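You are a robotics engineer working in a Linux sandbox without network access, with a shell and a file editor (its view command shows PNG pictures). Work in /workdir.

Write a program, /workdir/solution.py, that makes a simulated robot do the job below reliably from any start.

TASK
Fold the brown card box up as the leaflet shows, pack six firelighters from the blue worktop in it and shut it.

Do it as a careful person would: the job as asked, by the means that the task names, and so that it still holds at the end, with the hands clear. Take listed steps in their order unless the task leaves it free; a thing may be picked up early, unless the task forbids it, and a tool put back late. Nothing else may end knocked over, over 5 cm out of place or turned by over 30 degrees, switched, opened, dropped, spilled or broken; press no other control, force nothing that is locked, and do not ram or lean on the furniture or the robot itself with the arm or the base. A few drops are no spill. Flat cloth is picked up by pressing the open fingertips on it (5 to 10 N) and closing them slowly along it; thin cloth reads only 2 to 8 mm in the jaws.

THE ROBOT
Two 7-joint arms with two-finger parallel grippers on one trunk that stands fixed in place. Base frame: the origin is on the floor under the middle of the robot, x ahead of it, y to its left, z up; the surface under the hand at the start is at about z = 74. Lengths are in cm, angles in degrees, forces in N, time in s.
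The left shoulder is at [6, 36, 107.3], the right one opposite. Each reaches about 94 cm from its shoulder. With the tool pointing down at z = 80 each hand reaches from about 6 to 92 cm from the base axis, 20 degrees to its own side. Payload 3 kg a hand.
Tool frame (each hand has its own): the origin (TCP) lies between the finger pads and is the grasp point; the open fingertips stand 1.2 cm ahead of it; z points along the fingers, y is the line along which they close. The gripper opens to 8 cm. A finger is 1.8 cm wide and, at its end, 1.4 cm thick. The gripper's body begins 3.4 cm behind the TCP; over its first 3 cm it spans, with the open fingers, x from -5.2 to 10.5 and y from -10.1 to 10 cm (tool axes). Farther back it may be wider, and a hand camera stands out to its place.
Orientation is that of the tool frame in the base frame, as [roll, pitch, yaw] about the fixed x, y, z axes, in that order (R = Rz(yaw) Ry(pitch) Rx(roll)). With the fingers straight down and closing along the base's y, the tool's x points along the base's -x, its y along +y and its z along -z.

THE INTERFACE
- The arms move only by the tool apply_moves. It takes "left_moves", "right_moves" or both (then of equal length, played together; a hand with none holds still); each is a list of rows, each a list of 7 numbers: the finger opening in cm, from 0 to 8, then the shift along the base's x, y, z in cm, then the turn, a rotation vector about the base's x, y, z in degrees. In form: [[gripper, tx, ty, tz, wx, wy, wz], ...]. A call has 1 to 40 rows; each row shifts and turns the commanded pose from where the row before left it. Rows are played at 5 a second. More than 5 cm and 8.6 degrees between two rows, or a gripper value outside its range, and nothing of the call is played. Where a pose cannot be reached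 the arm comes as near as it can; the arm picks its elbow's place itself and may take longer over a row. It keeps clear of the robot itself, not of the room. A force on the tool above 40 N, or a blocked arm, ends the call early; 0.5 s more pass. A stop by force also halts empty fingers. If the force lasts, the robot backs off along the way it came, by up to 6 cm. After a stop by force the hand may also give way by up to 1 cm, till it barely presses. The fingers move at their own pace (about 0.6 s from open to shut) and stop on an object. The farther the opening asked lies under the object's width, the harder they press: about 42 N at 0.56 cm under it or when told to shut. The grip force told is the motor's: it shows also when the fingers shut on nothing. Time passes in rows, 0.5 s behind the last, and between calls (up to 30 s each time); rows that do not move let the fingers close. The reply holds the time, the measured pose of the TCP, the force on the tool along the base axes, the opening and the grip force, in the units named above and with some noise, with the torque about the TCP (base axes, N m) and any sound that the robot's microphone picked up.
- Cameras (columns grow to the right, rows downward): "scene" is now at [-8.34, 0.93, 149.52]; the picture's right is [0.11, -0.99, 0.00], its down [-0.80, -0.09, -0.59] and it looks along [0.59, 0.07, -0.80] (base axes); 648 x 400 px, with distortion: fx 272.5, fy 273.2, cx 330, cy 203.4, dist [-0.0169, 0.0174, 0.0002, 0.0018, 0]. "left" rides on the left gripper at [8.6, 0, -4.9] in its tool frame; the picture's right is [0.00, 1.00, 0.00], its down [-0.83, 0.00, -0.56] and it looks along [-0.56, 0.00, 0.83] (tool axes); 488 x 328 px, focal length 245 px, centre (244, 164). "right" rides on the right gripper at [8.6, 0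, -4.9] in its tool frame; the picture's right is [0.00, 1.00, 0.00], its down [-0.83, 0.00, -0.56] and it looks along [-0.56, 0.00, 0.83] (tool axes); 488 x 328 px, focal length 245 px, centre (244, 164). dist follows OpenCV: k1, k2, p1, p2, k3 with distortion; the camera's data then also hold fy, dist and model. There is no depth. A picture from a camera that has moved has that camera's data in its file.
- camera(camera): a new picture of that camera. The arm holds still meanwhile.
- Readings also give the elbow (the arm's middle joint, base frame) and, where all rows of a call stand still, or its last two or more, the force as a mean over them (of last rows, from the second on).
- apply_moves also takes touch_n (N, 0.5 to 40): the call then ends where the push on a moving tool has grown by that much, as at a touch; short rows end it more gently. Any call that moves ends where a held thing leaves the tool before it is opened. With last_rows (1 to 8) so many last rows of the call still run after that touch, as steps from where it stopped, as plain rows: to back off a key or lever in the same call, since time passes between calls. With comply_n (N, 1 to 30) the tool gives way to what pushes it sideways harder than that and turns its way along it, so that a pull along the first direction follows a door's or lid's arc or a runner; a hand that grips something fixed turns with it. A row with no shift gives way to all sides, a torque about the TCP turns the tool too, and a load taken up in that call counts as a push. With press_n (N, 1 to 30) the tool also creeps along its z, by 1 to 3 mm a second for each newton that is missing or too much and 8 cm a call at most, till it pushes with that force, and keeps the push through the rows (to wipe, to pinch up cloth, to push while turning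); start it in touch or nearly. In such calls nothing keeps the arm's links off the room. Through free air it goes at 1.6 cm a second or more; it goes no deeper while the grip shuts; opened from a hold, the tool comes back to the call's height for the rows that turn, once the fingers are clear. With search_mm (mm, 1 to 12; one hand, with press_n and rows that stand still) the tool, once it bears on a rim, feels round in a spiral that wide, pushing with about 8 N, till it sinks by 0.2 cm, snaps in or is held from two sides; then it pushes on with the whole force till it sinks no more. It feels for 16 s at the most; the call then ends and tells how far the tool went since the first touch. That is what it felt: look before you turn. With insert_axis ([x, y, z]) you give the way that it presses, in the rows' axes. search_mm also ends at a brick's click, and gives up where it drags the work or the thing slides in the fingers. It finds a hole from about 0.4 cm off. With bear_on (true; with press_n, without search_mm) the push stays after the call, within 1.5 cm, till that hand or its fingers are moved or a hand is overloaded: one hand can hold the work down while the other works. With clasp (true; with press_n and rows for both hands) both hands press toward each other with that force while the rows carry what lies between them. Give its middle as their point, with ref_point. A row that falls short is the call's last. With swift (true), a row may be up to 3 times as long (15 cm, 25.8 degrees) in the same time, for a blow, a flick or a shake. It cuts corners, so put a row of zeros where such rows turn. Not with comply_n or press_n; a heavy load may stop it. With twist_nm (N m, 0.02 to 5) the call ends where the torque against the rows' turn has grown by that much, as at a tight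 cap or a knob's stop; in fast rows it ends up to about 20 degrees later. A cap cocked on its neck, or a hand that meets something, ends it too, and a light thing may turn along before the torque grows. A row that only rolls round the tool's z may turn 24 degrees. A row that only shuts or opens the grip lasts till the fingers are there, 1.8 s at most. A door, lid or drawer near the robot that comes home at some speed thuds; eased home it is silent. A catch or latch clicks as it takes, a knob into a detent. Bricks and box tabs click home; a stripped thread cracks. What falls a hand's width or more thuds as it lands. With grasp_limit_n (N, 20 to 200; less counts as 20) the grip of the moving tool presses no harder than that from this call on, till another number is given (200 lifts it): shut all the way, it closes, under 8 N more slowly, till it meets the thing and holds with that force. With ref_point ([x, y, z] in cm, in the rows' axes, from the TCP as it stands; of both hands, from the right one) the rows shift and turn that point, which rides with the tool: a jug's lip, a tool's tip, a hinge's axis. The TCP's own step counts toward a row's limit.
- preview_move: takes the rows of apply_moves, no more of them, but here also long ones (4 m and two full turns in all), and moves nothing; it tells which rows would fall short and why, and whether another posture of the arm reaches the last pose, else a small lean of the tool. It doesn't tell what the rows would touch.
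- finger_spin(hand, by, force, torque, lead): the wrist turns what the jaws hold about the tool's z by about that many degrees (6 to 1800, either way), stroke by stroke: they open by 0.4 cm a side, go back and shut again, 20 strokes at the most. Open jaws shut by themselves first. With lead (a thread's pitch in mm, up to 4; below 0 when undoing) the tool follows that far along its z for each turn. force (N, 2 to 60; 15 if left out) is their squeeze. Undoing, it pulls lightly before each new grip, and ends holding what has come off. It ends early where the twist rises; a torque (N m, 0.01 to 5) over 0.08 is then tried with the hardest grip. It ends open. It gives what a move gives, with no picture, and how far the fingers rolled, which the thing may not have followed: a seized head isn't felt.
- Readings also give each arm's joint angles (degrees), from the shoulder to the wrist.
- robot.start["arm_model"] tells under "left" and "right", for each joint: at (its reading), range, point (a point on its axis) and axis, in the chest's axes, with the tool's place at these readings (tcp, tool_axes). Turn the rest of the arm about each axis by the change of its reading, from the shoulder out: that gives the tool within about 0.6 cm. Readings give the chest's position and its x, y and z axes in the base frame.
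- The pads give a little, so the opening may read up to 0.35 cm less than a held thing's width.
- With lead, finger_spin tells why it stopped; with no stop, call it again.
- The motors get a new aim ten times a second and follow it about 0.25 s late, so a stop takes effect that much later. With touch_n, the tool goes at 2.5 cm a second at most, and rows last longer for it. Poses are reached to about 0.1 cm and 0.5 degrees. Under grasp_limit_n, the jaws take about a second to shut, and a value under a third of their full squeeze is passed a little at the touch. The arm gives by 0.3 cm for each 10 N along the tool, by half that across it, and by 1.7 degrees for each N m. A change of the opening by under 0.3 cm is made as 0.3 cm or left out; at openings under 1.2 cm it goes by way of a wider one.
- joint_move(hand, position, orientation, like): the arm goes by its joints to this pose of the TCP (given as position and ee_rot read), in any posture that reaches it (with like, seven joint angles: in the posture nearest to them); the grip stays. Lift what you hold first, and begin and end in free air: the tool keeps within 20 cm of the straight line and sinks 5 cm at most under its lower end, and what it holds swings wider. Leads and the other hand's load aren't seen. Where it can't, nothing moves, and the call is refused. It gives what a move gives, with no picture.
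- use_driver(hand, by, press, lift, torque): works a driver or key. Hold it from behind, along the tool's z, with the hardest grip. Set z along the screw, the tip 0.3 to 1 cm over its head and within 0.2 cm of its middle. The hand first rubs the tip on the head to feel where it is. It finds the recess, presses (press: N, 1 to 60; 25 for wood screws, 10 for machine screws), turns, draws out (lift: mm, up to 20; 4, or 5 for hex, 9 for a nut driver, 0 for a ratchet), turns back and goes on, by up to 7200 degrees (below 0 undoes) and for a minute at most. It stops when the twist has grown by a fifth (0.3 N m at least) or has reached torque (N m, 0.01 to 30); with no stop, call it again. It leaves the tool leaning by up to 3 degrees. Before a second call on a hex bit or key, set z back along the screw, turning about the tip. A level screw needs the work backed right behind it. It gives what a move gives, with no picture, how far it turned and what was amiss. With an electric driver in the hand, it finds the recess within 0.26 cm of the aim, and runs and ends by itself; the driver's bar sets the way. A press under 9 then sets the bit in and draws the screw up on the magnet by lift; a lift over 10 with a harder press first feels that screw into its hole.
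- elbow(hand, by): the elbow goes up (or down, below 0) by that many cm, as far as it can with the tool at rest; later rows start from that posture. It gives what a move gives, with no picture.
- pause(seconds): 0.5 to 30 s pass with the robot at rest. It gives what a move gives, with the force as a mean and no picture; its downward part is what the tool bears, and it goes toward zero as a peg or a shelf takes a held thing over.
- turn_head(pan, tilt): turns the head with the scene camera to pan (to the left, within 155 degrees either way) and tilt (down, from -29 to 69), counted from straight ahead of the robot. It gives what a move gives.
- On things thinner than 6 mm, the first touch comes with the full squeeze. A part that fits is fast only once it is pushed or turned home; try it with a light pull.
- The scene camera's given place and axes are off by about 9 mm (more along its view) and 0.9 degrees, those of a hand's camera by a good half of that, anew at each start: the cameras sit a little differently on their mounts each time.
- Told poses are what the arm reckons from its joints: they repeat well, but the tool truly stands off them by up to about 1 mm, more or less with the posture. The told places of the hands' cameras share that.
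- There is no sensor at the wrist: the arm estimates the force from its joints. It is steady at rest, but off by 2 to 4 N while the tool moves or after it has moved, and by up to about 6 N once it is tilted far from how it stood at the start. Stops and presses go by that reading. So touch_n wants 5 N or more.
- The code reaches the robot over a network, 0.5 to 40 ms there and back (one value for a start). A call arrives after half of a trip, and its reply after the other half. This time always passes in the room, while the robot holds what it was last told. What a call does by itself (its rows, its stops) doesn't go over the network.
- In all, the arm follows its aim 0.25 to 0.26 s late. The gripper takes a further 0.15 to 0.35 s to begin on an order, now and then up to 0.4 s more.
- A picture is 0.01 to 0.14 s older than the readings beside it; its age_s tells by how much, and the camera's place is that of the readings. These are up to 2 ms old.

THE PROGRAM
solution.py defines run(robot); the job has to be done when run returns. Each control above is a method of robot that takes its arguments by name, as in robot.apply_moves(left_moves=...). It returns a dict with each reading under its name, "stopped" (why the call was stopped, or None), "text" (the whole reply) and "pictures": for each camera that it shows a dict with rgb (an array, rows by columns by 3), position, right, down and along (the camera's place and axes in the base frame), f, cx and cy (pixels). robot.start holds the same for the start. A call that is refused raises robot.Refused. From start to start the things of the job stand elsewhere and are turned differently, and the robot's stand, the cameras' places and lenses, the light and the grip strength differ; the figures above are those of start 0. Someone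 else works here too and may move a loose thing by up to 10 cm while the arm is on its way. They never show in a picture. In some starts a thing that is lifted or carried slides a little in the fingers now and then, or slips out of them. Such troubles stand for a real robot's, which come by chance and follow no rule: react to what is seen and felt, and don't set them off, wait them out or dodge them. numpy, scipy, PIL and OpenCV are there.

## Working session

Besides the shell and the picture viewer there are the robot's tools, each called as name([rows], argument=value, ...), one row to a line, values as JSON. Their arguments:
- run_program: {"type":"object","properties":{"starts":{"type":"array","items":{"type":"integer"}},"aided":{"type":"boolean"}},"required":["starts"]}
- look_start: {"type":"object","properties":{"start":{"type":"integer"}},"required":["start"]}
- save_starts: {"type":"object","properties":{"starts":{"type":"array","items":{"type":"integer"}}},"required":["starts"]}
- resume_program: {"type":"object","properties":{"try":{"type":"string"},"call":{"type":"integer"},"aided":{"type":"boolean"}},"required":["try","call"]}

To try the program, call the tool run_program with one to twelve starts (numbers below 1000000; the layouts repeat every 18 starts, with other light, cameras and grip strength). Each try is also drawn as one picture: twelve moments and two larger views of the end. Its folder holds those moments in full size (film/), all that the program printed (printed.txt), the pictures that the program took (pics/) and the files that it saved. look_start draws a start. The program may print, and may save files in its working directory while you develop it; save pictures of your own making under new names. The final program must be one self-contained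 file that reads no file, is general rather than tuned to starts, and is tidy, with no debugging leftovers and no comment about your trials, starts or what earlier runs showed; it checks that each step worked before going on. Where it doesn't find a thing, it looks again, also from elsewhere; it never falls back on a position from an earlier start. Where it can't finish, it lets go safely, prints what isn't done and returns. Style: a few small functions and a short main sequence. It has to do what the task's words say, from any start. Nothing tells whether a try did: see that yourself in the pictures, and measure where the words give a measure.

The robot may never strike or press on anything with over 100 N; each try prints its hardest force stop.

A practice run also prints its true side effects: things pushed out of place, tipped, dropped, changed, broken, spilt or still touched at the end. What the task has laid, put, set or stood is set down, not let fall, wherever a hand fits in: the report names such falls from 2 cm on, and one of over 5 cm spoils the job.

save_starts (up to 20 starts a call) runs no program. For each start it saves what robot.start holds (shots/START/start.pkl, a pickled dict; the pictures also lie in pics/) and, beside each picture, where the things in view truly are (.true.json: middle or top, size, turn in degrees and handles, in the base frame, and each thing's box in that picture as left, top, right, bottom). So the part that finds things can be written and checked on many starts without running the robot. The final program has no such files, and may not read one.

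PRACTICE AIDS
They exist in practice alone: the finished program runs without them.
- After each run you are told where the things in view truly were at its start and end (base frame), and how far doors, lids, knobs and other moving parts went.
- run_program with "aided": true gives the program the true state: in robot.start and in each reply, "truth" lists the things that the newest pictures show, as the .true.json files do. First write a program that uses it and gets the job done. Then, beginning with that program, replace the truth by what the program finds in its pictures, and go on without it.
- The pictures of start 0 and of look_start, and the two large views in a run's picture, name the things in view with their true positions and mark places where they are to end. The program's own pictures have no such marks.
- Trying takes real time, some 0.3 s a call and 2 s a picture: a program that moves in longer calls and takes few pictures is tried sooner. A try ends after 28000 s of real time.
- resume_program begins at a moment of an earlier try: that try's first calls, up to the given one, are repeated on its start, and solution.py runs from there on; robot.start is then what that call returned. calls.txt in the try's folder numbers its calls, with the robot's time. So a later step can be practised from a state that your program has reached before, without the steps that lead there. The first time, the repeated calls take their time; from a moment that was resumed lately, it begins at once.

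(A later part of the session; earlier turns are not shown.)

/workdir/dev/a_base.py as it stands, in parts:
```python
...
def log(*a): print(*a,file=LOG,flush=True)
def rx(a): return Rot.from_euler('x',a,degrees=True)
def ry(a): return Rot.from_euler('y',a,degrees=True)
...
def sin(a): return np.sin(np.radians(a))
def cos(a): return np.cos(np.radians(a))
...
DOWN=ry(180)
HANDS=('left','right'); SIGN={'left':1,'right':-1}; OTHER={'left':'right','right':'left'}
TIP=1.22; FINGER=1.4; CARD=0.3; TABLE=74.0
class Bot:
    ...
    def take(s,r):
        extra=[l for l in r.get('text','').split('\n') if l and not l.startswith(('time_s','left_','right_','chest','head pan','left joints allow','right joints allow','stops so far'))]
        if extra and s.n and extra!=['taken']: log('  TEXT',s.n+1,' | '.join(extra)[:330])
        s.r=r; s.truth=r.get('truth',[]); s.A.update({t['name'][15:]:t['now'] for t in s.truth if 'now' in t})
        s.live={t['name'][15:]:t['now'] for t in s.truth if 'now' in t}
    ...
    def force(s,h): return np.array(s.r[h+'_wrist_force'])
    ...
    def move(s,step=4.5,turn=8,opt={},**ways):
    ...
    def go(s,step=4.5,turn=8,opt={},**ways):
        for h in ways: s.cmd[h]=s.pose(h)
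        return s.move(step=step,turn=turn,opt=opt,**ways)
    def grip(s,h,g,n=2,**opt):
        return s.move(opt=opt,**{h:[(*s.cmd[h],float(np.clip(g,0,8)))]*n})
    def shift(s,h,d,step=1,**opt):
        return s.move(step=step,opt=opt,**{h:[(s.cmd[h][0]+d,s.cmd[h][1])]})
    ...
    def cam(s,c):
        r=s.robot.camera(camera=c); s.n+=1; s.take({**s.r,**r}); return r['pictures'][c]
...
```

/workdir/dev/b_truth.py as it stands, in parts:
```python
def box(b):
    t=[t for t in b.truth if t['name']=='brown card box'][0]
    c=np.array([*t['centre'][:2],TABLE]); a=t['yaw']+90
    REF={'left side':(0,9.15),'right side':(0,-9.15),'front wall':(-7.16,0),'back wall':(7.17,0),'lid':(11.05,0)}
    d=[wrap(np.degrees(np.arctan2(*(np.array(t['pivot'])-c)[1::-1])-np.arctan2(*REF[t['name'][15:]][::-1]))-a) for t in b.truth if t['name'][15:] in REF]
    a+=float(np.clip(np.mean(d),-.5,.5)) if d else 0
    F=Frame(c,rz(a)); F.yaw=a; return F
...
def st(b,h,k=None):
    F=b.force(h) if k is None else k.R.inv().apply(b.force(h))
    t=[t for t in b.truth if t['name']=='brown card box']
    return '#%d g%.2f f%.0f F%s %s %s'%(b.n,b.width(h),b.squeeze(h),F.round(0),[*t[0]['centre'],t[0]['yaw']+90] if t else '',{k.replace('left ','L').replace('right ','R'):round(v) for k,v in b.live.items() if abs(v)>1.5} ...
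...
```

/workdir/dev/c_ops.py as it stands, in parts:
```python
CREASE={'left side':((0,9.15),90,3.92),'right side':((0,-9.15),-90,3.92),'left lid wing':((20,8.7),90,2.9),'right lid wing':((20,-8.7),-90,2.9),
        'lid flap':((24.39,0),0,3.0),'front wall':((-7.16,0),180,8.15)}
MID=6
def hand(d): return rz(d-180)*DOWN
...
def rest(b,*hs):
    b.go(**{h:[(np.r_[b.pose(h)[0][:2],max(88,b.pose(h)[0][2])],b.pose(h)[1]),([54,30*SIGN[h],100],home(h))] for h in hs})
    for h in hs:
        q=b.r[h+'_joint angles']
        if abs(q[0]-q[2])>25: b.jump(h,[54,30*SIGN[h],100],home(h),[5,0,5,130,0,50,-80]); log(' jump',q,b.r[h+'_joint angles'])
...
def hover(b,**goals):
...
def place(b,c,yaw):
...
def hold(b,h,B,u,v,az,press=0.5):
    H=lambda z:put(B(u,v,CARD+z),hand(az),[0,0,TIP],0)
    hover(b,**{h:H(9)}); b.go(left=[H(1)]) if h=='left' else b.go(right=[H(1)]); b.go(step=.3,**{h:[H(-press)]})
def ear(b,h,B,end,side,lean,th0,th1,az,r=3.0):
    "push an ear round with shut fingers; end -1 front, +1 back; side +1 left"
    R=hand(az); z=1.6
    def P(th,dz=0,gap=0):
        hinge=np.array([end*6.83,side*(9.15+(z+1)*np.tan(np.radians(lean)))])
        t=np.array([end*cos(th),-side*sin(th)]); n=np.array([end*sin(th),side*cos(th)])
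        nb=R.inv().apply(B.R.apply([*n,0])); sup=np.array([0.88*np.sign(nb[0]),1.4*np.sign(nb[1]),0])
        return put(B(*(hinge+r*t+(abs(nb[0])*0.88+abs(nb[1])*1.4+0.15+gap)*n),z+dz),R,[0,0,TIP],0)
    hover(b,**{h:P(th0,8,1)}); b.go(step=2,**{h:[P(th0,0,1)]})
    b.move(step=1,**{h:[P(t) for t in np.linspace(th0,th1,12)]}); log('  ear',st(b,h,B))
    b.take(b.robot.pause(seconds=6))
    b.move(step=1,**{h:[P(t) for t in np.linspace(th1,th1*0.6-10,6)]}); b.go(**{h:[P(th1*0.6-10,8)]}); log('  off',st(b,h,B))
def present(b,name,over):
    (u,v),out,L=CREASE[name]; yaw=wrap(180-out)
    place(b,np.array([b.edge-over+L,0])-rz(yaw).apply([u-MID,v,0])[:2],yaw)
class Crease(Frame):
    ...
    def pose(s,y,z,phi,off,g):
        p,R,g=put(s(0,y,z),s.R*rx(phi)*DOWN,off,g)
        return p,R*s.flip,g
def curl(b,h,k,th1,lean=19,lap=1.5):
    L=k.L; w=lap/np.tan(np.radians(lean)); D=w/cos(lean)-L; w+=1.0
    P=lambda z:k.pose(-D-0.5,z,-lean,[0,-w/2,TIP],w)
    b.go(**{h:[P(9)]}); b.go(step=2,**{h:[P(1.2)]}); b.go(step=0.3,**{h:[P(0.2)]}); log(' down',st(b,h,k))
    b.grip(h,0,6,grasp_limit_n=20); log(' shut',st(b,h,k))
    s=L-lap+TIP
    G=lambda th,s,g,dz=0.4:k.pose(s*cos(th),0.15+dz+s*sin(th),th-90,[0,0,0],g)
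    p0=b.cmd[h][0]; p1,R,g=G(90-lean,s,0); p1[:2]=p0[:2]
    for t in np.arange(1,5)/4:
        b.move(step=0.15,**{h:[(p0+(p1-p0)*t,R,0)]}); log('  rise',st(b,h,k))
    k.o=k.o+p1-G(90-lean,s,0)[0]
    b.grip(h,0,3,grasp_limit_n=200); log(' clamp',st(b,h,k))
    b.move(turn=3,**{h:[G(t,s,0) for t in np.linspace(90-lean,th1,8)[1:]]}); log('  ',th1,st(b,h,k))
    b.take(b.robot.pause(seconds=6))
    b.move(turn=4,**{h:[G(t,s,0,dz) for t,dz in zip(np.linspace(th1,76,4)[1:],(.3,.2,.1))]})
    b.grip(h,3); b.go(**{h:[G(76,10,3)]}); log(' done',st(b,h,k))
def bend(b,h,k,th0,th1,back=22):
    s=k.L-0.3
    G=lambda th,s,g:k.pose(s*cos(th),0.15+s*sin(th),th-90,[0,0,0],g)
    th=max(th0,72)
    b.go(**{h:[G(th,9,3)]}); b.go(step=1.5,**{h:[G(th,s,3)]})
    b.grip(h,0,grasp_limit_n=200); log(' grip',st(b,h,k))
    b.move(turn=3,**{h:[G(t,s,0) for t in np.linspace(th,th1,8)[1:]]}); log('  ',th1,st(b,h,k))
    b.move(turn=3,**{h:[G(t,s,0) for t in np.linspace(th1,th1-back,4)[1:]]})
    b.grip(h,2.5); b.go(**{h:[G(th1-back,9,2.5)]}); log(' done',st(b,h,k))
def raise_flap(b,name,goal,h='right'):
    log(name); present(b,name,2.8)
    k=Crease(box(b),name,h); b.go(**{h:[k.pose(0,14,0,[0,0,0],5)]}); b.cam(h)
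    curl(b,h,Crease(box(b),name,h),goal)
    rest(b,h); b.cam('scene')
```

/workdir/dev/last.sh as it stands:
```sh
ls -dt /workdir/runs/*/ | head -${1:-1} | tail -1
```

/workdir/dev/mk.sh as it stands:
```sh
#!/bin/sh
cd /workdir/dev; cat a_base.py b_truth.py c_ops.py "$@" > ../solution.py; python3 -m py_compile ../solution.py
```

resume_program(try="runs/027_start1", call=135, aided=true)

```text
start 1: the program ran to its end; ended at 882 s after 81 calls; force stops 2, the hardest at 44 N; side effects: none; picture: runs/028_start1/film.png
truly, at the start (base frame, cm): brown card box middle [46.3, -0.4, 74.1], turned -125.0 degrees; firelighter middle [37.2, 35.0, 75.3], turned -6.0 degrees; brown card box inside top [46.5, -0.5, 74.3], turned -125.0 degrees; firelighter middle [37.4, 24.2, 75.3], turned -78.0 degrees; firelighter middle [58.5, -30.3, 75.3], turned 84.0 degrees; firelighter middle [50.2, -28.5, 75.3], turned 168.0 degrees; firelighter middle [32.3, -26.0, 75.3], turned 84.0 degrees; firelighter middle [45.2, 28.1, 75.3], turned 3.0 degrees; brown card box right lid wing middle [55.3, -19.0, 74.1], turned to 0.0 degrees (shut 90.0, open 0.0); brown card box right back ear middle [47.4, -14.6, 74.1], turned to 0.0 degrees (shut 90.0, open 0.0); brown card box left front ear middle [45.0, 14.0, 74.1], turned to 0.0 degrees (shut 90.0, open 0.0); brown card box left side middle [52.7, 8.8, 74.1], turned to 0.0 degrees (shut 90.0, open 0.0); brown card box lid middle [60.9, -10.5, 74.1], turned to 0.0 degrees (shut 90.0, open 0.0); brown card box lid flap middle [67.6, -15.1, 74.1], turned to 0.0 degrees (shut 90.0, open 0.0); brown card box left back ear middle [60.1, 3.6, 74.1], turned to 0.0 degrees (shut 90.0, open 0.0); brown card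 box back wall middle [53.8, -5.6, 74.1], turned to -0.0 degrees (shut 90.0, open 0.0)
truly, at the end (base frame, cm): brown card box middle [44.4, 1.9, 74.2], turned 3.0 degrees; firelighter middle [36.5, 43.9, 75.3], turned -6.0 degrees; brown card box inside top [44.4, 2.0, 74.3], turned 3.0 degrees; firelighter middle [45.6, 43.9, 75.3], turned 2.0 degrees; firelighter middle [54.6, 44.1, 75.3], turned -77.0 degrees; firelighter middle [36.6, -44.1, 75.3], turned 84.0 degrees; firelighter middle [45.6, -44.1, 75.3], turned 168.0 degrees; firelighter middle [54.6, -44.1, 75.3], turned 84.0 degrees; brown card box right lid wing middle [53.7, 20.3, 74.2], turned to 0.4 degrees (shut 90.0, open 0.0); brown card box lid flap middle [43.1, 27.7, 74.2], turned to 0.1 degrees (shut 90.0, open 0.0); brown card box lid middle [43.5, 19.6, 74.1], turned to 0.0 degrees (shut 90.0, open 0.0); brown card box right back ear middle [53.4, 11.4, 76.1], turned to 1.5 degrees (shut 90.0, open 0.0); brown card box inner wall middle [45.1, -11.8, 74.2], turned to 1.1 degrees (shut 90.0, open 0.0); brown card box right front ear middle [52.7, -6.3, 76.4], turned to 44.8 degrees (shut 90.0, open 0.0); brown card box back wall middle [44.0, 11.0, 74.2], turned to 0.2 degrees (shut 90.0, open 0.0); brown card box wall top middle [45.0, -9.5, 74.2], turned to 1.2 degrees (shut 90.0, open 0.0)
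truly, parts that move: brown card box right lid wing turns from 90 (shut) to 0 (open) degrees: 0 at the start, 0 to 0.4 on the way, 0.4 at the end; brown card box right back ear turns from 90 (shut) to 0 (open) degrees: 0 at the start, 0 to 1.9 on the way, 1.5 at the end; brown card box left front ear turns from 90 (shut) to 0 (open) degrees: 0 at the start, 0 to 122.7 on the way, 70.9 at the end; brown card box left side turns from 90 (shut) to 0 (open) degrees: 0 at the start, 0 to 117.6 on the way, 68.3 at the end; brown card box lid turns from 90 (shut) to 0 (open) degrees: 0 at the start, 0 to 0.1 on the way, 0 at the end; brown card box lid flap turns from 90 (shut) to 0 (open) degrees: 0 at the start, 0 to 0.1 on the way, 0.1 at the end; brown card box left back ear turns from 90 (shut) to 0 (open) degrees: 0 at the start, 0 to 1.5 on the way, 1.5 at the end; brown card box back wall turns from 90 (shut) to 0 (open) degrees: -0 at the start, -0.2 to 0.4 on the way, 0.2 at the end
```

```bash
cd /workdir; cat $(dev/last.sh)log.txt
```

```text
left side
 steer right -90 87
  held #5 g0.27 f38 F[-1.  0.  2.] [32.9, -0.2, 74.2, -89.0] {'Rside': 90}
  moved #6 g0.27 f38 F[-2.  1.  6.] [40.7, 0.0, 74.2, 0.0] {'Rside': 90}
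 jump [-47.7, -9.4, 54.2, 136.0, 9.9, 50.2, -90.7] [7.4, -5.7, -0.2, 136.6, -0.2, 49.0, -82.5]
 want [46.6  0. ] 0 got [46.7  0. ] 0.0
 steer left -90 73
  held #14 g0.27 f34 F[1. 0. 0.] [40.6, 0.1, 74.2, 0.0] {'Rside': 90}
  moved #15 g0.27 f34 F[1. 1. 2.] [32.8, 0.0, 74.2, 90.0] {'Rside': 90}
 want [32.87  6.  ] 90 got [32.8  6. ] 90.0
 down #24 g5.41 f0 F[ 2. -0.  4.] [32.9, -0.1, 74.2, 90.0] {}
 shut #25 g3.18 f17 F[-2.  5. 15.] [33.2, 0.0, 74.2, 90.0] {'Lside': 8}
  rise #26 g2.11 f17 F[-0.  2.  7.] [33.6, 0.0, 74.1, 91.0] {'Lside': 20}
  rise #27 g1.21 f18 F[-1.  1.  4.] [33.6, 0.0, 74.1, 91.0] {'Lside': 36}
  rise #28 g0.53 f17 F[-0.  0.  4.] [32.9, -0.1, 74.2, 91.0] {'Lside': 58}
  rise #29 g0.27 f18 F[1. 1. 1.] [32.3, -0.1, 74.4, 90.0] {'Lside': 67}
 clamp #30 g0.24 f38 F[1. 1. 1.] [32.4, -0.1, 74.5, 91.0] {'Lside': 67}
   120 #31 g0.24 f38 F[-1. -0.  2.] [32.3, -0.1, 74.4, 90.0] {'Lside': 118, 'Rside': 79}
 done #34 g3.03 f0 F[-0.  0.  2.] [32.3, -0.1, 74.2, 90.0] {'Lside': 68}
 jump [26.2, -5.9, -19.1, 136.5, -2.0, 49.2, -81.3] [8.1, -5.7, -1.0, 136.5, 0.2, 49.1, -82.8]
 steer right 90 10
  held #40 g0.27 f38 F[-1. -0.  2.] [32.2, 0.0, 74.2, 90.0] {'Rside': 90}
  moved #41 g0.27 f38 F[-1.  0.  1.] [44.5, 0.0, 74.2, 90.0] {'Rside': 90}
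 want [44.6  6. ] 90 got [44.5  6. ] 90.0
  ear #51 g0.00 f5 F[-20.   6.   7.] [44.7, 1.2, 74.2, 89.0] {'Lfront ear': 123, 'Lside': 93}
  off #53 g0.00 f5 F[0. 0. 0.] [44.6, 1.1, 74.2, 88.0] {'Lfront ear': 71}
  TEXT 56 stopped in row 12 (right hand): the force on the tool passed its limit at 40 N (the readings are from after the stop); the commanded pose is now the measured one
  ear #56 g0.00 f0 F[-0.  1.  2.] [43.5, 3.3, 74.2, 88.0] {'Rfront ear': 71, 'Rside': 86}
  off #58 g0.00 f0 F[-0.  0. -1.] [43.0, 4.4, 74.2, 88.0] {'Rfront ear': 45}
 jump [17.4, -5.7, -10.4, 136.3, -1.0, 49.5, -82.5] [8.1, -5.7, -1.1, 136.4, 0.0, 49.3, -83.2]
#61 g0.00 f0 F[-0.  0.  1.] [43.0, 4.4, 74.2, 88.0] {'Rfront ear': 45}
  ear #67 g0.00 f29 F[12.  2.  2.] [47.9, 2.2, 74.2, 86.0] {'Lside': 68, 'Lfront ear': 71}
  off #69 g0.00 f29 F[-0. -0. -1.] [48.0, 2.3, 74.2, 85.0] {'Lfront ear': 71, 'Rfront ear': 45, 'Lside': 68}
  TEXT 72 stopped in row 12 (left hand): the force on the tool passed its limit at 44 N (the readings are from after the stop); the commanded pose is now the measured one
  ear #72 g0.87 f2 F[ 5. -2.  2.] [44.8, 1.7, 74.2, 92.0] {'Rback ear': 2, 'Rside': 94, 'Lfront ear': 71, 'Rfront ear': 45}
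  off #74 g0.00 f0 F[-0. -1. -0.] [44.4, 1.9, 74.2, 93.0] {'Lfront ear': 71, 'Rfront ear': 45, 'Rside': 79}
#76 g0.00 f0 F[1. 0. 0.] [44.4, 1.9, 74.2, 93.0] {'Rfront ear': 45}
```

View /workdir/runs/028_start1/film.png

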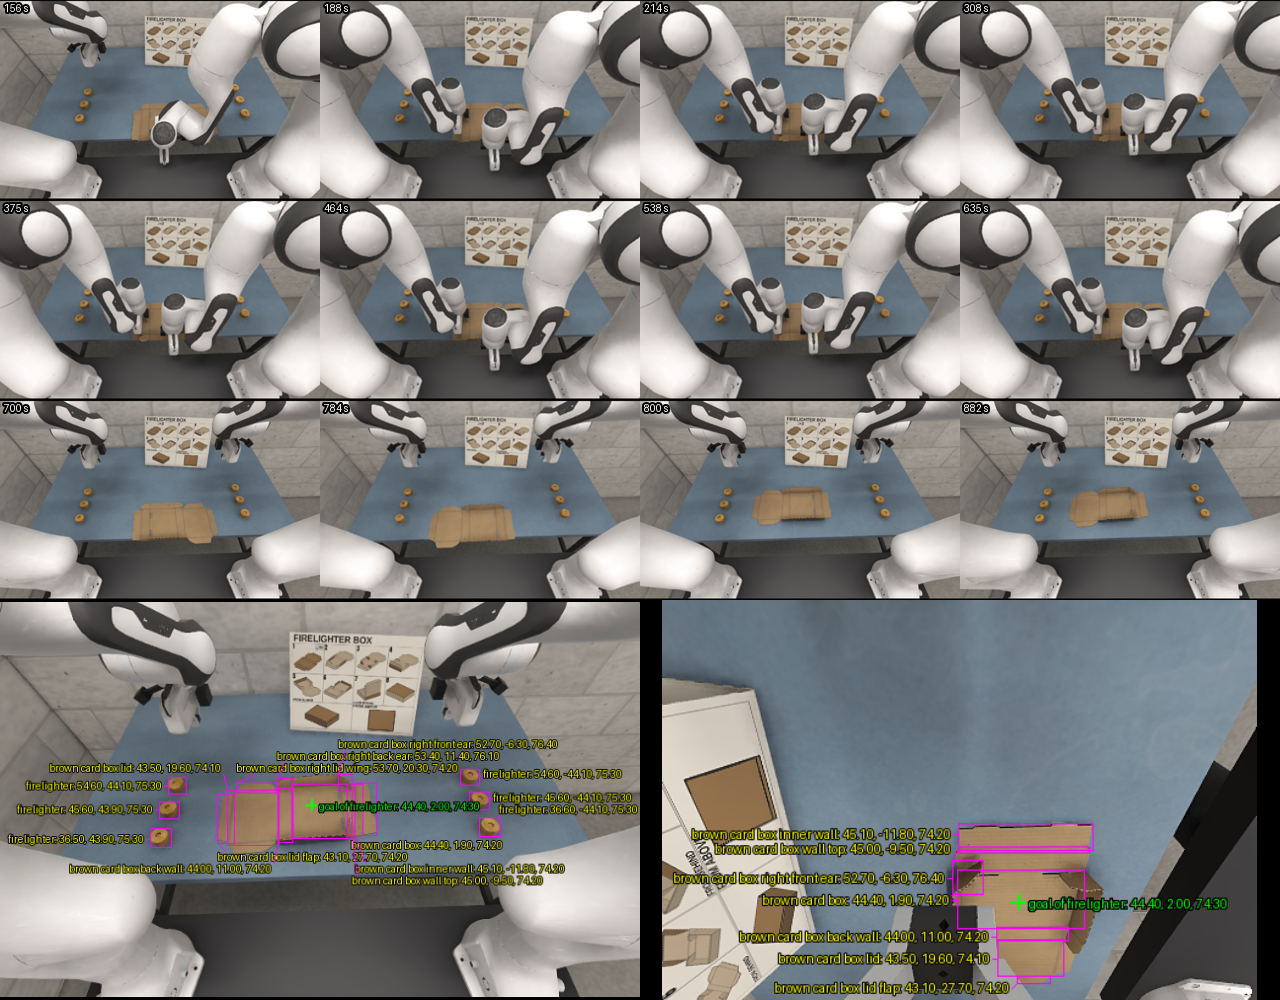

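```bash
cd /workdir; python3 - <<'E'
s=open('dev/c_ops.py').read()
i=s.index('def ear(b,h'); j=s.index('def present(')
s=s[:i]+'''def ear(b,h,B,end,side,th0,th1,lean=15,r=3.3):
    up=np.array([0,side*sin(lean),cos(lean)]); inward=np.array([0,-side*cos(lean),sin(lean)])
    def P(th,g,s=3.0):
        d=np.array([end*cos(th),0,0])+sin(th)*inward
        return B(*(np.array([end*6.83,side*9.15,0.15])+r*d+s*up)),B.R*Rot.from_matrix(np.c_[d,np.cross(-up,d),-up]),g
    hover(b,**{h:P(th0,4,10)}); b.go(step=2,**{h:[P(th0,4)]})
    b.grip(h,0,grasp_limit_n=25); log('  grip',st(b,h,B))
    b.move(turn=6,**{h:[P(t,0) for t in np.linspace(th0,th1,12)]}); log('  ear',st(b,h,B))
    b.take(b.robot.pause(seconds=6))
    b.move(turn=6,**{h:[P(t,0) for t in np.linspace(th1,th1*0.6,6)]}); b.grip(h,2.5); b.go(**{h:[P(th1*0.6,2.5,10)]}); log('  off',st(b,h,B))
def ears(b):
    place(b,np.array([b.edge+22,6]),90)
    for end,h in ((-1,'right'),(1,'left')):
        for side in (1,-1):
            B=box(b); o=OTHER[h]
            if end>0 or side>0: hold(b,o,B,20 if end<0 else -14,-5*side*(end>0),90*SIGN[o])
            ear(b,h,B,end,side,0,142)
        rest(b,*HANDS); b.cam('scene'); log(st(b,h))
'''+s[j:]
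s=s.replace("b.go(left=[H(1)]) if h=='left' else b.go(right=[H(1)])","b.go(**{h:[H(1)]})")
open('dev/c_ops.py','w').write(s)
E
cat > dev/e18.py <<'E'
def run(robot):
    b=Bot(robot); b.edge=22.6; b.cam('scene'); b.handle=((0,-9.15),90)
    ears(b)
    b.go(right=[([32,-8,96],ry(20)*DOWN,8)]); b.cam('right'); rest(b,'right'); b.cam('scene'); log(b.A)
E
dev/mk.sh e18.py; grep camera runs/028_start1/calls.txt | tail -7
```

```text
146 723.3 s camera
154 742.7 s camera
156 746.0 s camera
173 785.7 s camera
181 800.4 s camera
199 842.1 s camera
216 882.0 s camera
```

resume_program(try="runs/028_start1", call=181, aided=true)

```text
start 1: the program ran to its end; ended at 932 s after 51 calls; force stops 0; side effects: none; picture: runs/029_start1/film.png
truly, at the start (base frame, cm): brown card box middle [46.3, -0.4, 74.1], turned -125.0 degrees; firelighter middle [37.2, 35.0, 75.3], turned -6.0 degrees; brown card box inside top [46.5, -0.5, 74.3], turned -125.0 degrees; firelighter middle [37.4, 24.2, 75.3], turned -78.0 degrees; firelighter middle [58.5, -30.3, 75.3], turned 84.0 degrees; firelighter middle [50.2, -28.5, 75.3], turned 168.0 degrees; firelighter middle [32.3, -26.0, 75.3], turned 84.0 degrees; firelighter middle [45.2, 28.1, 75.3], turned 3.0 degrees; brown card box right lid wing middle [55.3, -19.0, 74.1], turned to 0.0 degrees (shut 90.0, open 0.0); brown card box right back ear middle [47.4, -14.6, 74.1], turned to 0.0 degrees (shut 90.0, open 0.0); brown card box left front ear middle [45.0, 14.0, 74.1], turned to 0.0 degrees (shut 90.0, open 0.0); brown card box left side middle [52.7, 8.8, 74.1], turned to 0.0 degrees (shut 90.0, open 0.0); brown card box lid middle [60.9, -10.5, 74.1], turned to 0.0 degrees (shut 90.0, open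 0.0); brown card box lid flap middle [67.6, -15.1, 74.1], turned to 0.0 degrees (shut 90.0, open 0.0); brown card box left back ear middle [60.1, 3.6, 74.1], turned to 0.0 degrees (shut 90.0, open 0.0); brown card box back wall middle [53.8, -5.6, 74.1], turned to -0.0 degrees (shut 90.0, open 0.0)
truly, at the end (base frame, cm): brown card box middle [44.5, 0.0, 74.2], turned 0.0 degrees; firelighter middle [36.5, 43.9, 75.3], turned -6.0 degrees; brown card box inside top [44.5, 0.2, 74.3], turned 0.0 degrees; firelighter middle [45.6, 43.9, 75.3], turned 2.0 degrees; firelighter middle [54.6, 44.1, 75.3], turned -77.0 degrees; firelighter middle [36.6, -44.1, 75.3], turned 84.0 degrees; firelighter middle [45.6, -44.1, 75.3], turned 168.0 degrees; firelighter middle [54.6, -44.1, 75.3], turned 84.0 degrees; brown card box lid flap middle [44.5, 25.9, 74.2], turned to 0.1 degrees (shut 90.0, open 0.0); brown card box right lid wing middle [54.6, 18.0, 74.2], turned to 0.4 degrees (shut 90.0, open 0.0); brown card box lid middle [44.5, 17.7, 74.1], turned to 0.0 degrees (shut 90.0, open 0.0); brown card box inner wall middle [44.5, -13.7, 74.1], turned to 0.1 degrees (shut 90.0, open 0.0); brown card box right back ear middle [52.0, 7.2, 76.6], turned to 81.3 degrees (shut 90.0, open 0.0); brown card box right front ear middle [51.8, -7.1, 76.7], turned to 82.0 degrees (shut 90.0, open 0.0); brown card box wall top middle [44.5, -11.4, 74.2], turned to -0.1 degrees (shut 90.0, open 0.0); brown card box back wall middle [44.5, 9.1, 74.2], turned to -0.0 degrees (shut 90.0, open 0.0)
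truly, parts that move: brown card box right lid wing turns from 90 (shut) to 0 (open) degrees: 0 at the start, 0 to 0.4 on the way, 0.4 at the end; brown card box right back ear turns from 90 (shut) to 0 (open) degrees: 0 at the start, -0.4 to 138.6 on the way, 81.3 at the end; brown card box left front ear turns from 90 (shut) to 0 (open) degrees: 0 at the start, 0 to 140.3 on the way, 82.3 at the end; brown card box left side turns from 90 (shut) to 0 (open) degrees: 0 at the start, 0 to 117.6 on the way, 68.4 at the end; brown card box lid turns from 90 (shut) to 0 (open) degrees: 0 at the start, 0 to 0.1 on the way, 0 at the end; brown card box lid flap turns from 90 (shut) to 0 (open) degrees: 0 at the start, 0 to 0.1 on the way, 0.1 at the end; brown card box left back ear turns from 90 (shut) to 0 (open) degrees: 0 at the start, 0 to 139.3 on the way, 81.8 at the end; brown card box back wall turns from 90 (shut) to 0 (open) degrees: -0 at the start, -0.3 to 0.4 on the way, -0 at the end
```

```bash
cd /workdir; cat $(dev/last.sh)log.txt; ls $(dev/last.sh)pics | tail -6
```

```text
  grip #7 g0.27 f24 F[-1.  1.  0.] [44.5, 0.0, 74.2, 90.0] {'Lside': 75}
  ear #8 g0.29 f24 F[-1.  1.  5.] [44.5, 0.0, 74.2, 90.0] {'Lfront ear': 140, 'Lside': 74}
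  off #11 g2.48 f0 F[0. 0. 1.] [44.5, 0.0, 74.2, 90.0] {'Lfront ear': 82, 'Lside': 68}
  grip #14 g0.27 f23 F[-0. -0.  2.] [44.5, 0.0, 74.2, 90.0] {'Rside': 75}
  ear #15 g0.29 f23 F[-4.  4.  6.] [44.6, 0.0, 74.1, 90.0] {'Rfront ear': 140, 'Rside': 74}
  off #18 g2.48 f0 F[-0. -1.  1.] [44.6, 0.0, 74.2, 90.0] {'Rfront ear': 82, 'Rside': 75}
 jump [17.2, -5.3, -10.1, 136.9, -1.2, 48.5, -82.3] [9.5, -5.5, -2.4, 136.3, -0.3, 49.3, -82.9]
#21 g2.48 f0 F[-1.  0.  0.] [44.5, 0.0, 74.2, 90.0] {'Rfront ear': 82}
  grip #27 g0.29 f24 F[ 2. -0.  3.] [44.5, 0.0, 74.2, 90.0] {'Rfront ear': 82, 'Lside': 75}
  ear #28 g0.31 f23 F[ 4. -3.  3.] [44.5, 0.0, 74.2, 90.0] {'Lback ear': 139, 'Lside': 74, 'Rfront ear': 82, 'Lfront ear': 82}
  off #31 g2.48 f0 F[ 1. -0.  0.] [44.5, 0.0, 74.2, 90.0] {'Rfront ear': 82, 'Lback ear': 82, 'Lside': 68, 'Lfront ear': 82}
  grip #37 g0.29 f23 F[ 1. -2. -0.] [44.5, 0.0, 74.2, 90.0] {'Lfront ear': 82, 'Rside': 75}
  ear #38 g0.31 f23 F[5. 2. 5.] [44.5, 0.0, 74.2, 90.0] {'Rback ear': 138, 'Rside': 74, 'Lfront ear': 82, 'Rfront ear': 82}
  off #41 g2.48 f0 F[ 1. -1. -0.] [44.5, 0.0, 74.2, 90.0] {'Lfront ear': 82, 'Rback ear': 81, 'Rside': 74, 'Rfront ear': 82}
#43 g2.48 f0 F[0. 1. 0.] [44.5, 0.0, 74.2, 90.0] {'Rfront ear': 82, 'Rback ear': 81}
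{'lid flap': 0.1, 'right lid wing': 0.4, 'lid': 0.0, 'right front ear': 82.0, 'right back ear': 81.3, 'inner wall': 0.1, 'wall top': -0.1, 'back wall': -0.0, 'left lid wing': 0.5, 'left back ear': 81.8, 'right side': 74.3, 'left front ear': 82.3, 'left side': 68.4, 'front wall': -0.0}
279_scene.json
279_scene.png
281_right.json
281_right.png
283_scene.json
283_scene.png
```

```bash
cd /workdir
cat > dev/show.py <<'E'
import sys,cv2,numpy as np
# show.py out-scale files... : hand pictures turned upright, tiled
k=float(sys.argv[1]); ims=[cv2.imread(f) for f in sys.argv[2:]]
ims=[cv2.resize(i,(int(488*k),int(328*k)),interpolation=cv2.INTER_CUBIC) for i in ims]
n=1 if len(ims)==1 else 2 if len(ims)<=4 else 3
while len(ims)%n: ims.append(ims[0]*0)
cv2.imwrite('/workdir/pics/v.png',np.vstack([np.hstack(ims[i:i+n]) for i in range(0,len(ims),n)]))
E
python3 dev/show.py 1.6 runs/029_start1/pics/281_right.png; tail -2 runs/029_start1/calls.txt
```

```text
231 931.5 s apply_moves
232 931.5 s camera
```

View /workdir/pics/v.png

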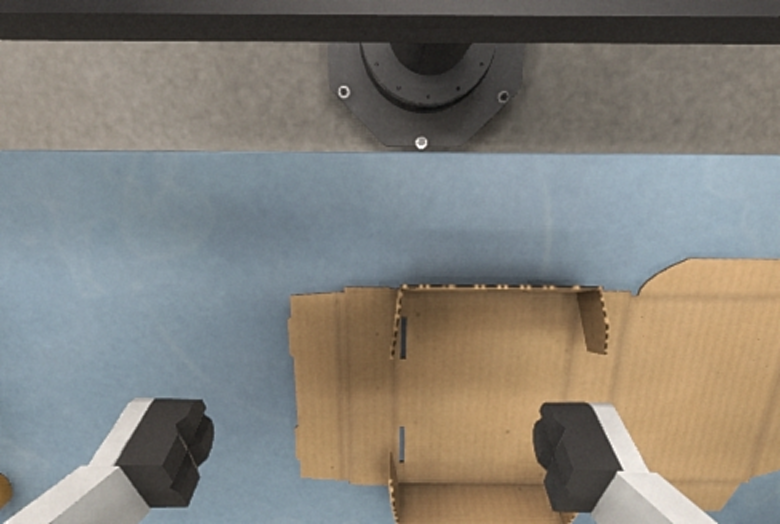

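```bash
cd /workdir; python3 - <<'E'
s=open('dev/c_ops.py').read()
s=s.replace("'front wall':((-7.16,0),180,8.15)","'inner wall':((-11.71,0),180,3.6)")
s=s.replace("def curl(b,h,k,th1,lean=19,lap=1.5):","def curl(b,h,k,th1,lean=19,lap=1.5,arm=0):")
s=s.replace("""    b.move(turn=3,**{h:[G(t,s,0) for t in np.linspace(90-lean,th1,8)[1:]]}); log('  ',th1,st(b,h,k))
    b.take(b.robot.pause(seconds=6))
""","""    if arm:
        G0=G
        def G(t,s,g,dz=0.4):
            a=min(t/3,(t-71)*1.2+5); p,R,g=G0(t,s,g,dz)
            return p+k.R.apply([0,-arm*(1-cos(a)),arm*sin(a)]),R,g
    b.move(turn=3,**{h:[G(t,s,0) for t in np.linspace(90-lean,th1,8)[1:]]}); log('  ',th1,st(b,h,k))
    b.take(b.robot.pause(seconds=6))
""")
s=s.replace("curl(b,h,Crease(box(b),name,h),goal)","curl(b,h,Crease(box(b),name,h),goal,arm=4.5*(name=='inner wall'))")
s+='''
def chain(a,b_,c,r):
    "point r along the inner wall, on its outer face, in (u,z)"
    d=lambda t:np.array([-cos(t),sin(t)])
    return np.array([-7.16,0.15])+3.9*d(a)+0.65*d(a+b_)+r*d(a+b_+c)+0.15*d(a+b_+c-90)
def roll(b,h='right'):
    B=box(b); o=OTHER[h]; a0=np.array([b.A[n] for n in ('front wall','wall top','inner wall')]); log('roll from',a0)
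    hold(b,o,B,20,0,B.yaw+90*SIGN[o],0.6)
    R=hand(B.yaw+90*SIGN[h]); w=3.2
    P=lambda u,z,g=w:(B(u,0,z+TIP),R,g)
    lead=lambda q:P(q[0]-FINGER-w/2,q[1])
    states=[a0+(np.array([90,35,30])-a0)*t for t in np.linspace(0,1,7)]+[np.array([90,45,35]),np.array([90,55,38])]
    q=chain(*a0,2.4)-[1.5,0]
    hover(b,**{h:lead(q+[0,7])}); b.go(step=2,**{h:[lead(q)]})
    for s in states:
        b.move(step=0.5,**{h:[lead(chain(*s,2.6))]}); log('  ',s.round(),st(b,h,B))
    for z in (3.6,3.0,2.4,1.8):
        b.move(step=0.4,**{h:[P(-7.6+w/2,z)]}); log('  z',z,st(b,h,B))
    b.go(**{o:[(b.pose(o)[0]+[0,0,8],b.pose(o)[1])]}); log('  free',st(b,h,B))
    b.grip(h,0,3,grasp_limit_n=25); log('  shut',st(b,h,B))
    b.grip(h,0,3,grasp_limit_n=200); log('  hard',st(b,h,B))
    b.grip(h,2); log('  open',st(b,h,B)); b.shift(h,[0,0,8],step=3); log('  up',st(b,h,B))
'''
open('dev/c_ops.py','w').write(s)
E
cat > dev/e19.py <<'E'
def run(robot):
    b=Bot(robot); b.edge=22.6; b.cam('scene'); b.handle=((0,-9.15),90)
    raise_flap(b,'inner wall',125)
    b.go(right=[([32,-4,96],ry(25)*DOWN,8)]); b.cam('right'); log(b.A); rest(b,'right')
    roll(b)
    rest(b,*HANDS); b.go(right=[([30,-4,96],ry(25)*DOWN,8)]); b.cam('right'); rest(b,'right'); b.cam('scene'); log(b.A)
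E
dev/mk.sh e19.py
```

```text
(no output)
```

resume_program(try="runs/029_start1", call=232, aided=true)

```text
start 1: the program ran to its end; ended at 1039 s after 60 calls; force stops 0; side effects: none; picture: runs/030_start1/film.png
truly, at the start (base frame, cm): brown card box middle [46.3, -0.4, 74.1], turned -125.0 degrees; firelighter middle [37.2, 35.0, 75.3], turned -6.0 degrees; brown card box inside top [46.5, -0.5, 74.3], turned -125.0 degrees; firelighter middle [37.4, 24.2, 75.3], turned -78.0 degrees; firelighter middle [58.5, -30.3, 75.3], turned 84.0 degrees; firelighter middle [50.2, -28.5, 75.3], turned 168.0 degrees; firelighter middle [32.3, -26.0, 75.3], turned 84.0 degrees; firelighter middle [45.2, 28.1, 75.3], turned 3.0 degrees; brown card box right lid wing middle [55.3, -19.0, 74.1], turned to 0.0 degrees (shut 90.0, open 0.0); brown card box right back ear middle [47.4, -14.6, 74.1], turned to 0.0 degrees (shut 90.0, open 0.0); brown card box left front ear middle [45.0, 14.0, 74.1], turned to 0.0 degrees (shut 90.0, open 0.0); brown card box left side middle [52.7, 8.8, 74.1], turned to 0.0 degrees (shut 90.0, open 0.0); brown card box lid middle [60.9, -10.5, 74.1], turned to 0.0 degrees (shut 90.0, open 0.0); brown card box lid flap middle [67.6, -15.1, 74.1], turned to 0.0 degrees (shut 90.0, open 0.0); brown card box left back ear middle [60.1, 3.6, 74.1], turned to 0.0 degrees (shut 90.0, open 0.0); brown card box back wall middle [53.8, -5.6, 74.1], turned to -0.0 degrees (shut 90.0, open 0.0)
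truly, at the end (base frame, cm): brown card box middle [35.0, 0.0, 74.2], turned -90.0 degrees; firelighter middle [36.5, 43.9, 75.3], turned -6.0 degrees; brown card box inside top [35.2, 0.0, 74.3], turned -90.0 degrees; firelighter middle [45.6, 43.9, 75.3], turned 2.0 degrees; firelighter middle [54.6, 44.1, 75.3], turned -77.0 degrees; firelighter middle [36.6, -44.1, 75.3], turned 84.0 degrees; firelighter middle [45.6, -44.1, 75.3], turned 168.0 degrees; firelighter middle [54.6, -44.1, 75.3], turned 84.0 degrees; brown card box right lid wing middle [53.0, -10.0, 74.2], turned to 0.4 degrees (shut 90.0, open 0.0); brown card box left lid wing middle [52.9, 10.3, 74.2], turned to 0.5 degrees (shut 90.0, open 0.0); brown card box left back ear middle [42.1, 7.9, 76.8], turned to 81.5 degrees (shut 90.0, open 0.0); brown card box right back ear middle [42.2, -7.3, 76.5], turned to 81.1 degrees (shut 90.0, open 0.0); brown card box left side middle [35.0, 9.9, 76.0], turned to 68.2 degrees (shut 90.0, open 0.0); brown card box right side middle [35.0, -9.5, 76.1], turned to 79.4 degrees (shut 90.0, open 0.0); brown card box lid middle [52.7, 0.1, 74.1], turned to 0.0 degrees (shut 90.0, open 0.0); brown card box lid flap middle [60.9, 0.1, 74.2], turned to 0.1 degrees (shut 90.0, open 0.0)
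truly, parts that move: brown card box right lid wing turns from 90 (shut) to 0 (open) degrees: 0 at the start, 0 to 0.4 on the way, 0.4 at the end; brown card box right back ear turns from 90 (shut) to 0 (open) degrees: 0 at the start, -0.4 to 138.6 on the way, 81.1 at the end; brown card box left front ear turns from 90 (shut) to 0 (open) degrees: 0 at the start, 0 to 140.3 on the way, 82 at the end; brown card box left side turns from 90 (shut) to 0 (open) degrees: 0 at the start, 0 to 74.7 on the way, 68.2 at the end; brown card box lid turns from 90 (shut) to 0 (open) degrees: 0 at the start, 0 to 2.3 on the way, 0 at the end; brown card box lid flap turns from 90 (shut) to 0 (open) degrees: 0 at the start, 0 to 0.1 on the way, 0.1 at the end; brown card box left back ear turns from 90 (shut) to 0 (open) degrees: 0 at the start, 0 to 139.3 on the way, 81.5 at the end; brown card box back wall turns from 90 (shut) to 0 (open) degrees: -0 at the start, -0.3 to 1.8 on the way, 1.8 at the end
```

```bash
cd /workdir; cat $(dev/last.sh)log.txt; python3 dev/show.py 1.2 $(ls $(dev/last.sh)pics/*right.png | tail -2)
```

```text
inner wall
 steer left -90 72
  held #4 g0.27 f38 F[1. 1. 2.] [44.5, 0.0, 74.2, 90.0] {'Rside': 90, 'Rback ear': 81, 'Rfront ear': 82}
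  moved #5 g0.27 f38 F[0. 1. 4.] [35.1, 0.0, 74.1, 0.0] {'Rside': 90, 'Rback ear': 81, 'Rfront ear': 82}
 jump [-22.2, -6.4, 28.9, 136.2, 4.6, 49.7, -86.0] [4.6, -5.6, 2.4, 136.4, 0.7, 49.3, -83.2]
 want [41.11  0.  ] 0 got [41.  0.] 0.0
 down #15 g5.42 f0 F[-1.  1.  5.] [35.1, 0.0, 74.2, 0.0] {'Rfront ear': 82, 'Lfront ear': 82, 'Rside': 80, 'Lside': 68, 'Rback ear': 81}
 shut #16 g3.32 f17 F[ 0.  3. 12.] [35.7, -0.1, 74.3, -1.0] {'inner wall': 6, 'front wall': -2, 'Rfront ear': 82, 'Lfront ear': 82, 'Rside': 79, 'Lside': 68, 'Rback ear': 81}
  rise #17 g2.19 f16 F[-1.  4.  7.] [36.1, -0.1, 74.2, -1.0] {'inner wall': 9, 'wall top': 6, 'Rfront ear': 82, 'Lfront ear': 82, 'Rside': 79, 'Lside': 68, 'Rback ear': 81}
  rise #18 g1.45 f16 F[0. 2. 4.] [36.2, 0.0, 74.2, 0.0] {'inner wall': 15, 'wall top': 12, 'Rfront ear': 82, 'Lfront ear': 82, 'Rside': 79, 'Lside': 68, 'Rback ear': 81}
  rise #19 g1.05 f17 F[1. 2. 3.] [36.1, 0.0, 74.1, 0.0] {'inner wall': 20, 'wall top': 13, 'front wall': 4, 'Rfront ear': 82, 'Lfront ear': 82, 'Rside': 79, 'Lside': 68, 'Rback ear': 81}
  rise #20 g0.82 f18 F[0. 0. 1.] [35.8, 0.0, 74.1, 0.0] {'inner wall': 23, 'wall top': 14, 'front wall': 9, 'Rfront ear': 82, 'Lfront ear': 82, 'Rside': 79, 'Lside': 68, 'Rback ear': 81}
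 clamp #21 g0.24 f38 F[-1. -1.  6.] [35.0, 0.1, 74.2, 0.0] {'inner wall': 50, 'wall top': 18, 'Rfront ear': 82, 'Lfront ear': 82, 'Rside': 79, 'Lside': 68, 'Rback ear': 81}
   125 #22 g0.24 f38 F[-1. -1.  2.] [35.3, 0.1, 75.0, 0.0] {'inner wall': 89, 'wall top': 19, 'front wall': 10, 'Rfront ear': 82, 'Lfront ear': 82, 'Rside': 79, 'Lside': 68, 'Rback ear': 81}
 done #25 g3.03 f0 F[-1.  1.  1.] [34.9, 0.1, 74.2, 0.0] {'inner wall': 52, 'wall top': 7, 'Rfront ear': 82, 'Lfront ear': 82, 'Rside': 79, 'Lside': 68, 'Rback ear': 81}
 jump [18.1, -5.8, -10.9, 136.5, -1.1, 49.2, -82.0] [9.2, -5.7, -2.1, 136.6, -0.1, 49.0, -82.8]
{'lid flap': 0.1, 'right lid wing': 0.4, 'lid': 0.0, 'inner wall': 51.6, 'right back ear': 81.1, 'right front ear': 81.8, 'wall top': 7.0, 'back wall': -0.0, 'right side': 79.4, 'front wall': 1.2, 'left front ear': 82.0, 'left lid wing': 0.5, 'left back ear': 81.6, 'left side': 68.2}
roll from [ 1.2  7.  51.6]
   [ 1.  7. 52.] #37 g3.15 f0 F[-2. -0.  3.] [35.0, 0.0, 74.2, 0.0] {'inner wall': 61, 'wall top': 8}
   [16. 12. 48.] #38 g3.15 f0 F[-1.  2. -0.] [35.0, 0.0, 74.5, 0.0] {'inner wall': 66, 'wall top': 9, 'front wall': 4, 'back wall': 2}
   [31. 16. 44.] #39 g3.15 f0 F[-4.  1.  1.] [35.0, 0.0, 74.9, 0.0] {'lid': 2, 'inner wall': 77, 'wall top': 12, 'front wall': 7, 'Rfront ear': 82}
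   [46. 21. 41.] #40 g3.13 f0 F[-4.  2.  0.] [35.1, 0.0, 75.3, 0.0] {'lid': 2, 'inner wall': 93, 'wall top': 16, 'front wall': 11, 'Rfront ear': 82, 'Lfront ear': 82}
   [60. 26. 37.] #41 g3.16 f0 F[-1. -0.  0.] [35.0, 0.0, 74.2, 0.0] {'inner wall': 58, 'wall top': 5, 'Rfront ear': 82, 'Lfront ear': 82}
   [75. 30. 34.] #42 g3.16 f0 F[-0.  1.  0.] [35.0, 0.0, 74.2, 0.0] {'inner wall': 55, 'wall top': 5, 'Rfront ear': 82, 'Lfront ear': 82}
   [90. 35. 30.] #43 g3.16 f0 F[1. 0. 2.] [35.0, 0.0, 74.2, 0.0] {'inner wall': 55, 'wall top': 5, 'Rfront ear': 82, 'Lfront ear': 82}
   [90 45 35] #44 g3.16 f0 F[ 0. -2.  2.] [35.0, 0.0, 74.2, 0.0] {'inner wall': 55, 'wall top': 5, 'Rfront ear': 82, 'Lfront ear': 82}
   [90 55 38] #45 g3.16 f0 F[ 0. -0.  2.] [35.0, 0.0, 74.2, 0.0] {'inner wall': 55, 'wall top': 5, 'Rfront ear': 82, 'Lfront ear': 82}
  z 3.6 #46 g3.16 f0 F[-1.  0.  1.] [35.0, 0.0, 74.2, 0.0] {'wall top': 5, 'inner wall': 55, 'Rfront ear': 82, 'Lfront ear': 82}
  z 3.0 #47 g3.16 f0 F[0. 0. 3.] [35.0, 0.0, 74.2, 0.0] {'wall top': 5, 'inner wall': 55, 'Rfront ear': 82, 'Lfront ear': 82}
  z 2.4 #48 g3.16 f0 F[0. 0. 2.] [35.0, 0.0, 74.2, 0.0] {'wall top': 5, 'inner wall': 55, 'Rfront ear': 82, 'Lfront ear': 82}
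  z 1.8 #49 g3.16 f0 F[-0. -1.  3.] [35.0, 0.0, 74.2, 0.0] {'wall top': 5, 'inner wall': 55, 'Rfront ear': 82, 'Lfront ear': 82}
  free #50 g3.16 f0 F[-0. -1.  2.] [35.0, 0.0, 74.2, 0.0] {'wall top': 5, 'inner wall': 55, 'Rfront ear': 82, 'Lfront ear': 82, 'Rside': 79}
  shut #51 g0.00 f0 F[-0. -0.  2.] [35.0, 0.0, 74.2, 0.0] {'wall top': 5, 'inner wall': 55, 'Rfront ear': 82, 'Lfront ear': 82, 'Rside': 79}
  hard #52 g0.00 f0 F[-0. -1.  2.] [35.0, 0.0, 74.2, 0.0] {'wall top': 5, 'inner wall': 55, 'Rfront ear': 82, 'Lfront ear': 82, 'Rside': 79}
  open #53 g2.01 f0 F[-0. -0.  2.] [35.0, 0.0, 74.2, 0.0] {'wall top': 5, 'inner wall': 55, 'Rfront ear': 82, 'Lfront ear': 82, 'Rside': 79}
  up #54 g2.01 f0 F[-1. -1.  1.] [35.0, 0.0, 74.2, 0.0] {'Rfront ear': 82, 'Lfront ear': 82, 'inner wall': 55, 'wall top': 5}
{'lid flap': 0.1, 'right lid wing': 0.4, 'lid': 0.0, 'inner wall': 55.1, 'right back ear': 81.1, 'right front ear': 81.7, 'wall top': 5.1, 'back wall': 1.8, 'right side': 79.4, 'front wall': -0.3, 'left front ear': 82.0, 'left lid wing': 0.5, 'left back ear': 81.5, 'left side': 68.2}
```

```bash
cd /workdir; python3 - <<'E'
s=open('dev/c_ops.py').read()
i=s.index('def curl('); j=s.index('def bend(')
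s=s[:i]+'''def scoop(b,h,k,lean=19,lap=1.5):
    L=k.L; w=lap/np.tan(np.radians(lean)); D=w/cos(lean)-L; w+=1.0
    P=lambda z:k.pose(-D-0.5,z,-lean,[0,-w/2,TIP],w)
    hover(b,**{h:P(9)}); b.go(step=2,**{h:[P(1.2)]}); b.go(step=0.3,**{h:[P(0.2)]}); log(' down',st(b,h,k))
    b.grip(h,0,6,grasp_limit_n=20); log(' shut',st(b,h,k))
    s=L-lap+TIP
    p0=b.cmd[h][0]; p1,R,g=k.grasp(90-lean,s,0,0.4); q=p1.copy(); p1[:2]=p0[:2]
    b.move(step=0.15,**{h:[(p1,R,0)]}); log('  rise',st(b,h,k))
    k.o=k.o+p1-q
    b.grip(h,0,3,grasp_limit_n=200); log(' clamp',st(b,h,k))
    return s
def curl(b,h,k,th1):
    s=scoop(b,h,k)
    b.move(turn=3,**{h:[k.grasp(t,s,0,0.4) for t in np.linspace(71,th1,8)[1:]]}); log('  ',th1,st(b,h,k))
    b.take(b.robot.pause(seconds=6))
    b.move(turn=4,**{h:[k.grasp(t,s,0,dz) for t,dz in zip(np.linspace(th1,76,4)[1:],(.3,.2,.1))]})
    b.grip(h,3); b.go(**{h:[k.grasp(76,10,3)]}); log(' done',st(b,h,k))
def front_up(b,h='right'):
    present(b,'inner wall',2.8); B=box(b); o=OTHER[h]; sg=SIGN[o]
    k=Crease(B,'inner wall',h); k.o=k.o+B.R.apply([0,-5.5*sg,0])
    s=scoop(b,h,k)
    lean=10; R=B.R*rx(-lean*sg)*hand(0)
    S=lambda r,g:(B(0,sg*(9.15+r*sin(lean)),0.15+r*cos(lean)),R,g)
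    hover(b,**{o:S(10,4.5)}); b.go(step=2,**{o:[S(3,4.5)]}); b.grip(o,0,grasp_limit_n=200); b.shift(o,[0,0,-0.2]); log(' side',st(b,o,B))
    def G(a,th,s,g):
        p,R,g=k.grasp(th,s,g,0.4*(1-a/180)); return p+k.R.apply([0,-4.5*(1-cos(a)),4.5*sin(a)]),R,g
    for a in np.linspace(0,86,5)[1:]:
        b.move(step=0.4,turn=3,**{h:[G(t,71+t*49/86,s,0) for t in np.linspace(a-21.5,a,4)[1:]]}); log('  ',a,st(b,h,B),b.force(o))
    b.take(b.robot.pause(seconds=6))
    b.move(step=0.5,turn=3,**{h:[G(t,71+t*49/86,s,0) for t in (75,65,55)]})
    b.grip(h,3); b.go(**{h:[G(55,102,9,3)]}); b.grip(o,4.5); b.go(**{o:[S(10,4.5)]}); log(' done',st(b,h,B))
    rest(b,*HANDS); b.cam('scene')
'''+s[s.index('def raise_flap('):]
s=s.replace(",arm=4.5*(name=='inner wall')","")
s=s.replace("""        return p,R*s.flip,g
""","""        return p,R*s.flip,g
    def grasp(s,th,r,g,dz=0): return s.pose(r*cos(th),0.15+dz+r*sin(th),th-90,[0,0,0],g)
""")
s=s.replace("states=[a0+(np.array([90,35,30])-a0)*t for t in np.linspace(0,1,7)]+[np.array([90,45,35]),np.array([90,55,38])]",
 "states=[a0+(np.array([90,a0[1]+8,a0[2]+10])-a0)*t for t in np.linspace(0,1,4)]+[np.array([90,35,35]),np.array([90,50,42])]")
open('dev/c_ops.py','w').write(s)
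E
sed -i "s/    raise_flap(b,'inner wall',125)/    front_up(b)/" dev/e19.py; dev/mk.sh e19.py
```

```text
(no output)
```

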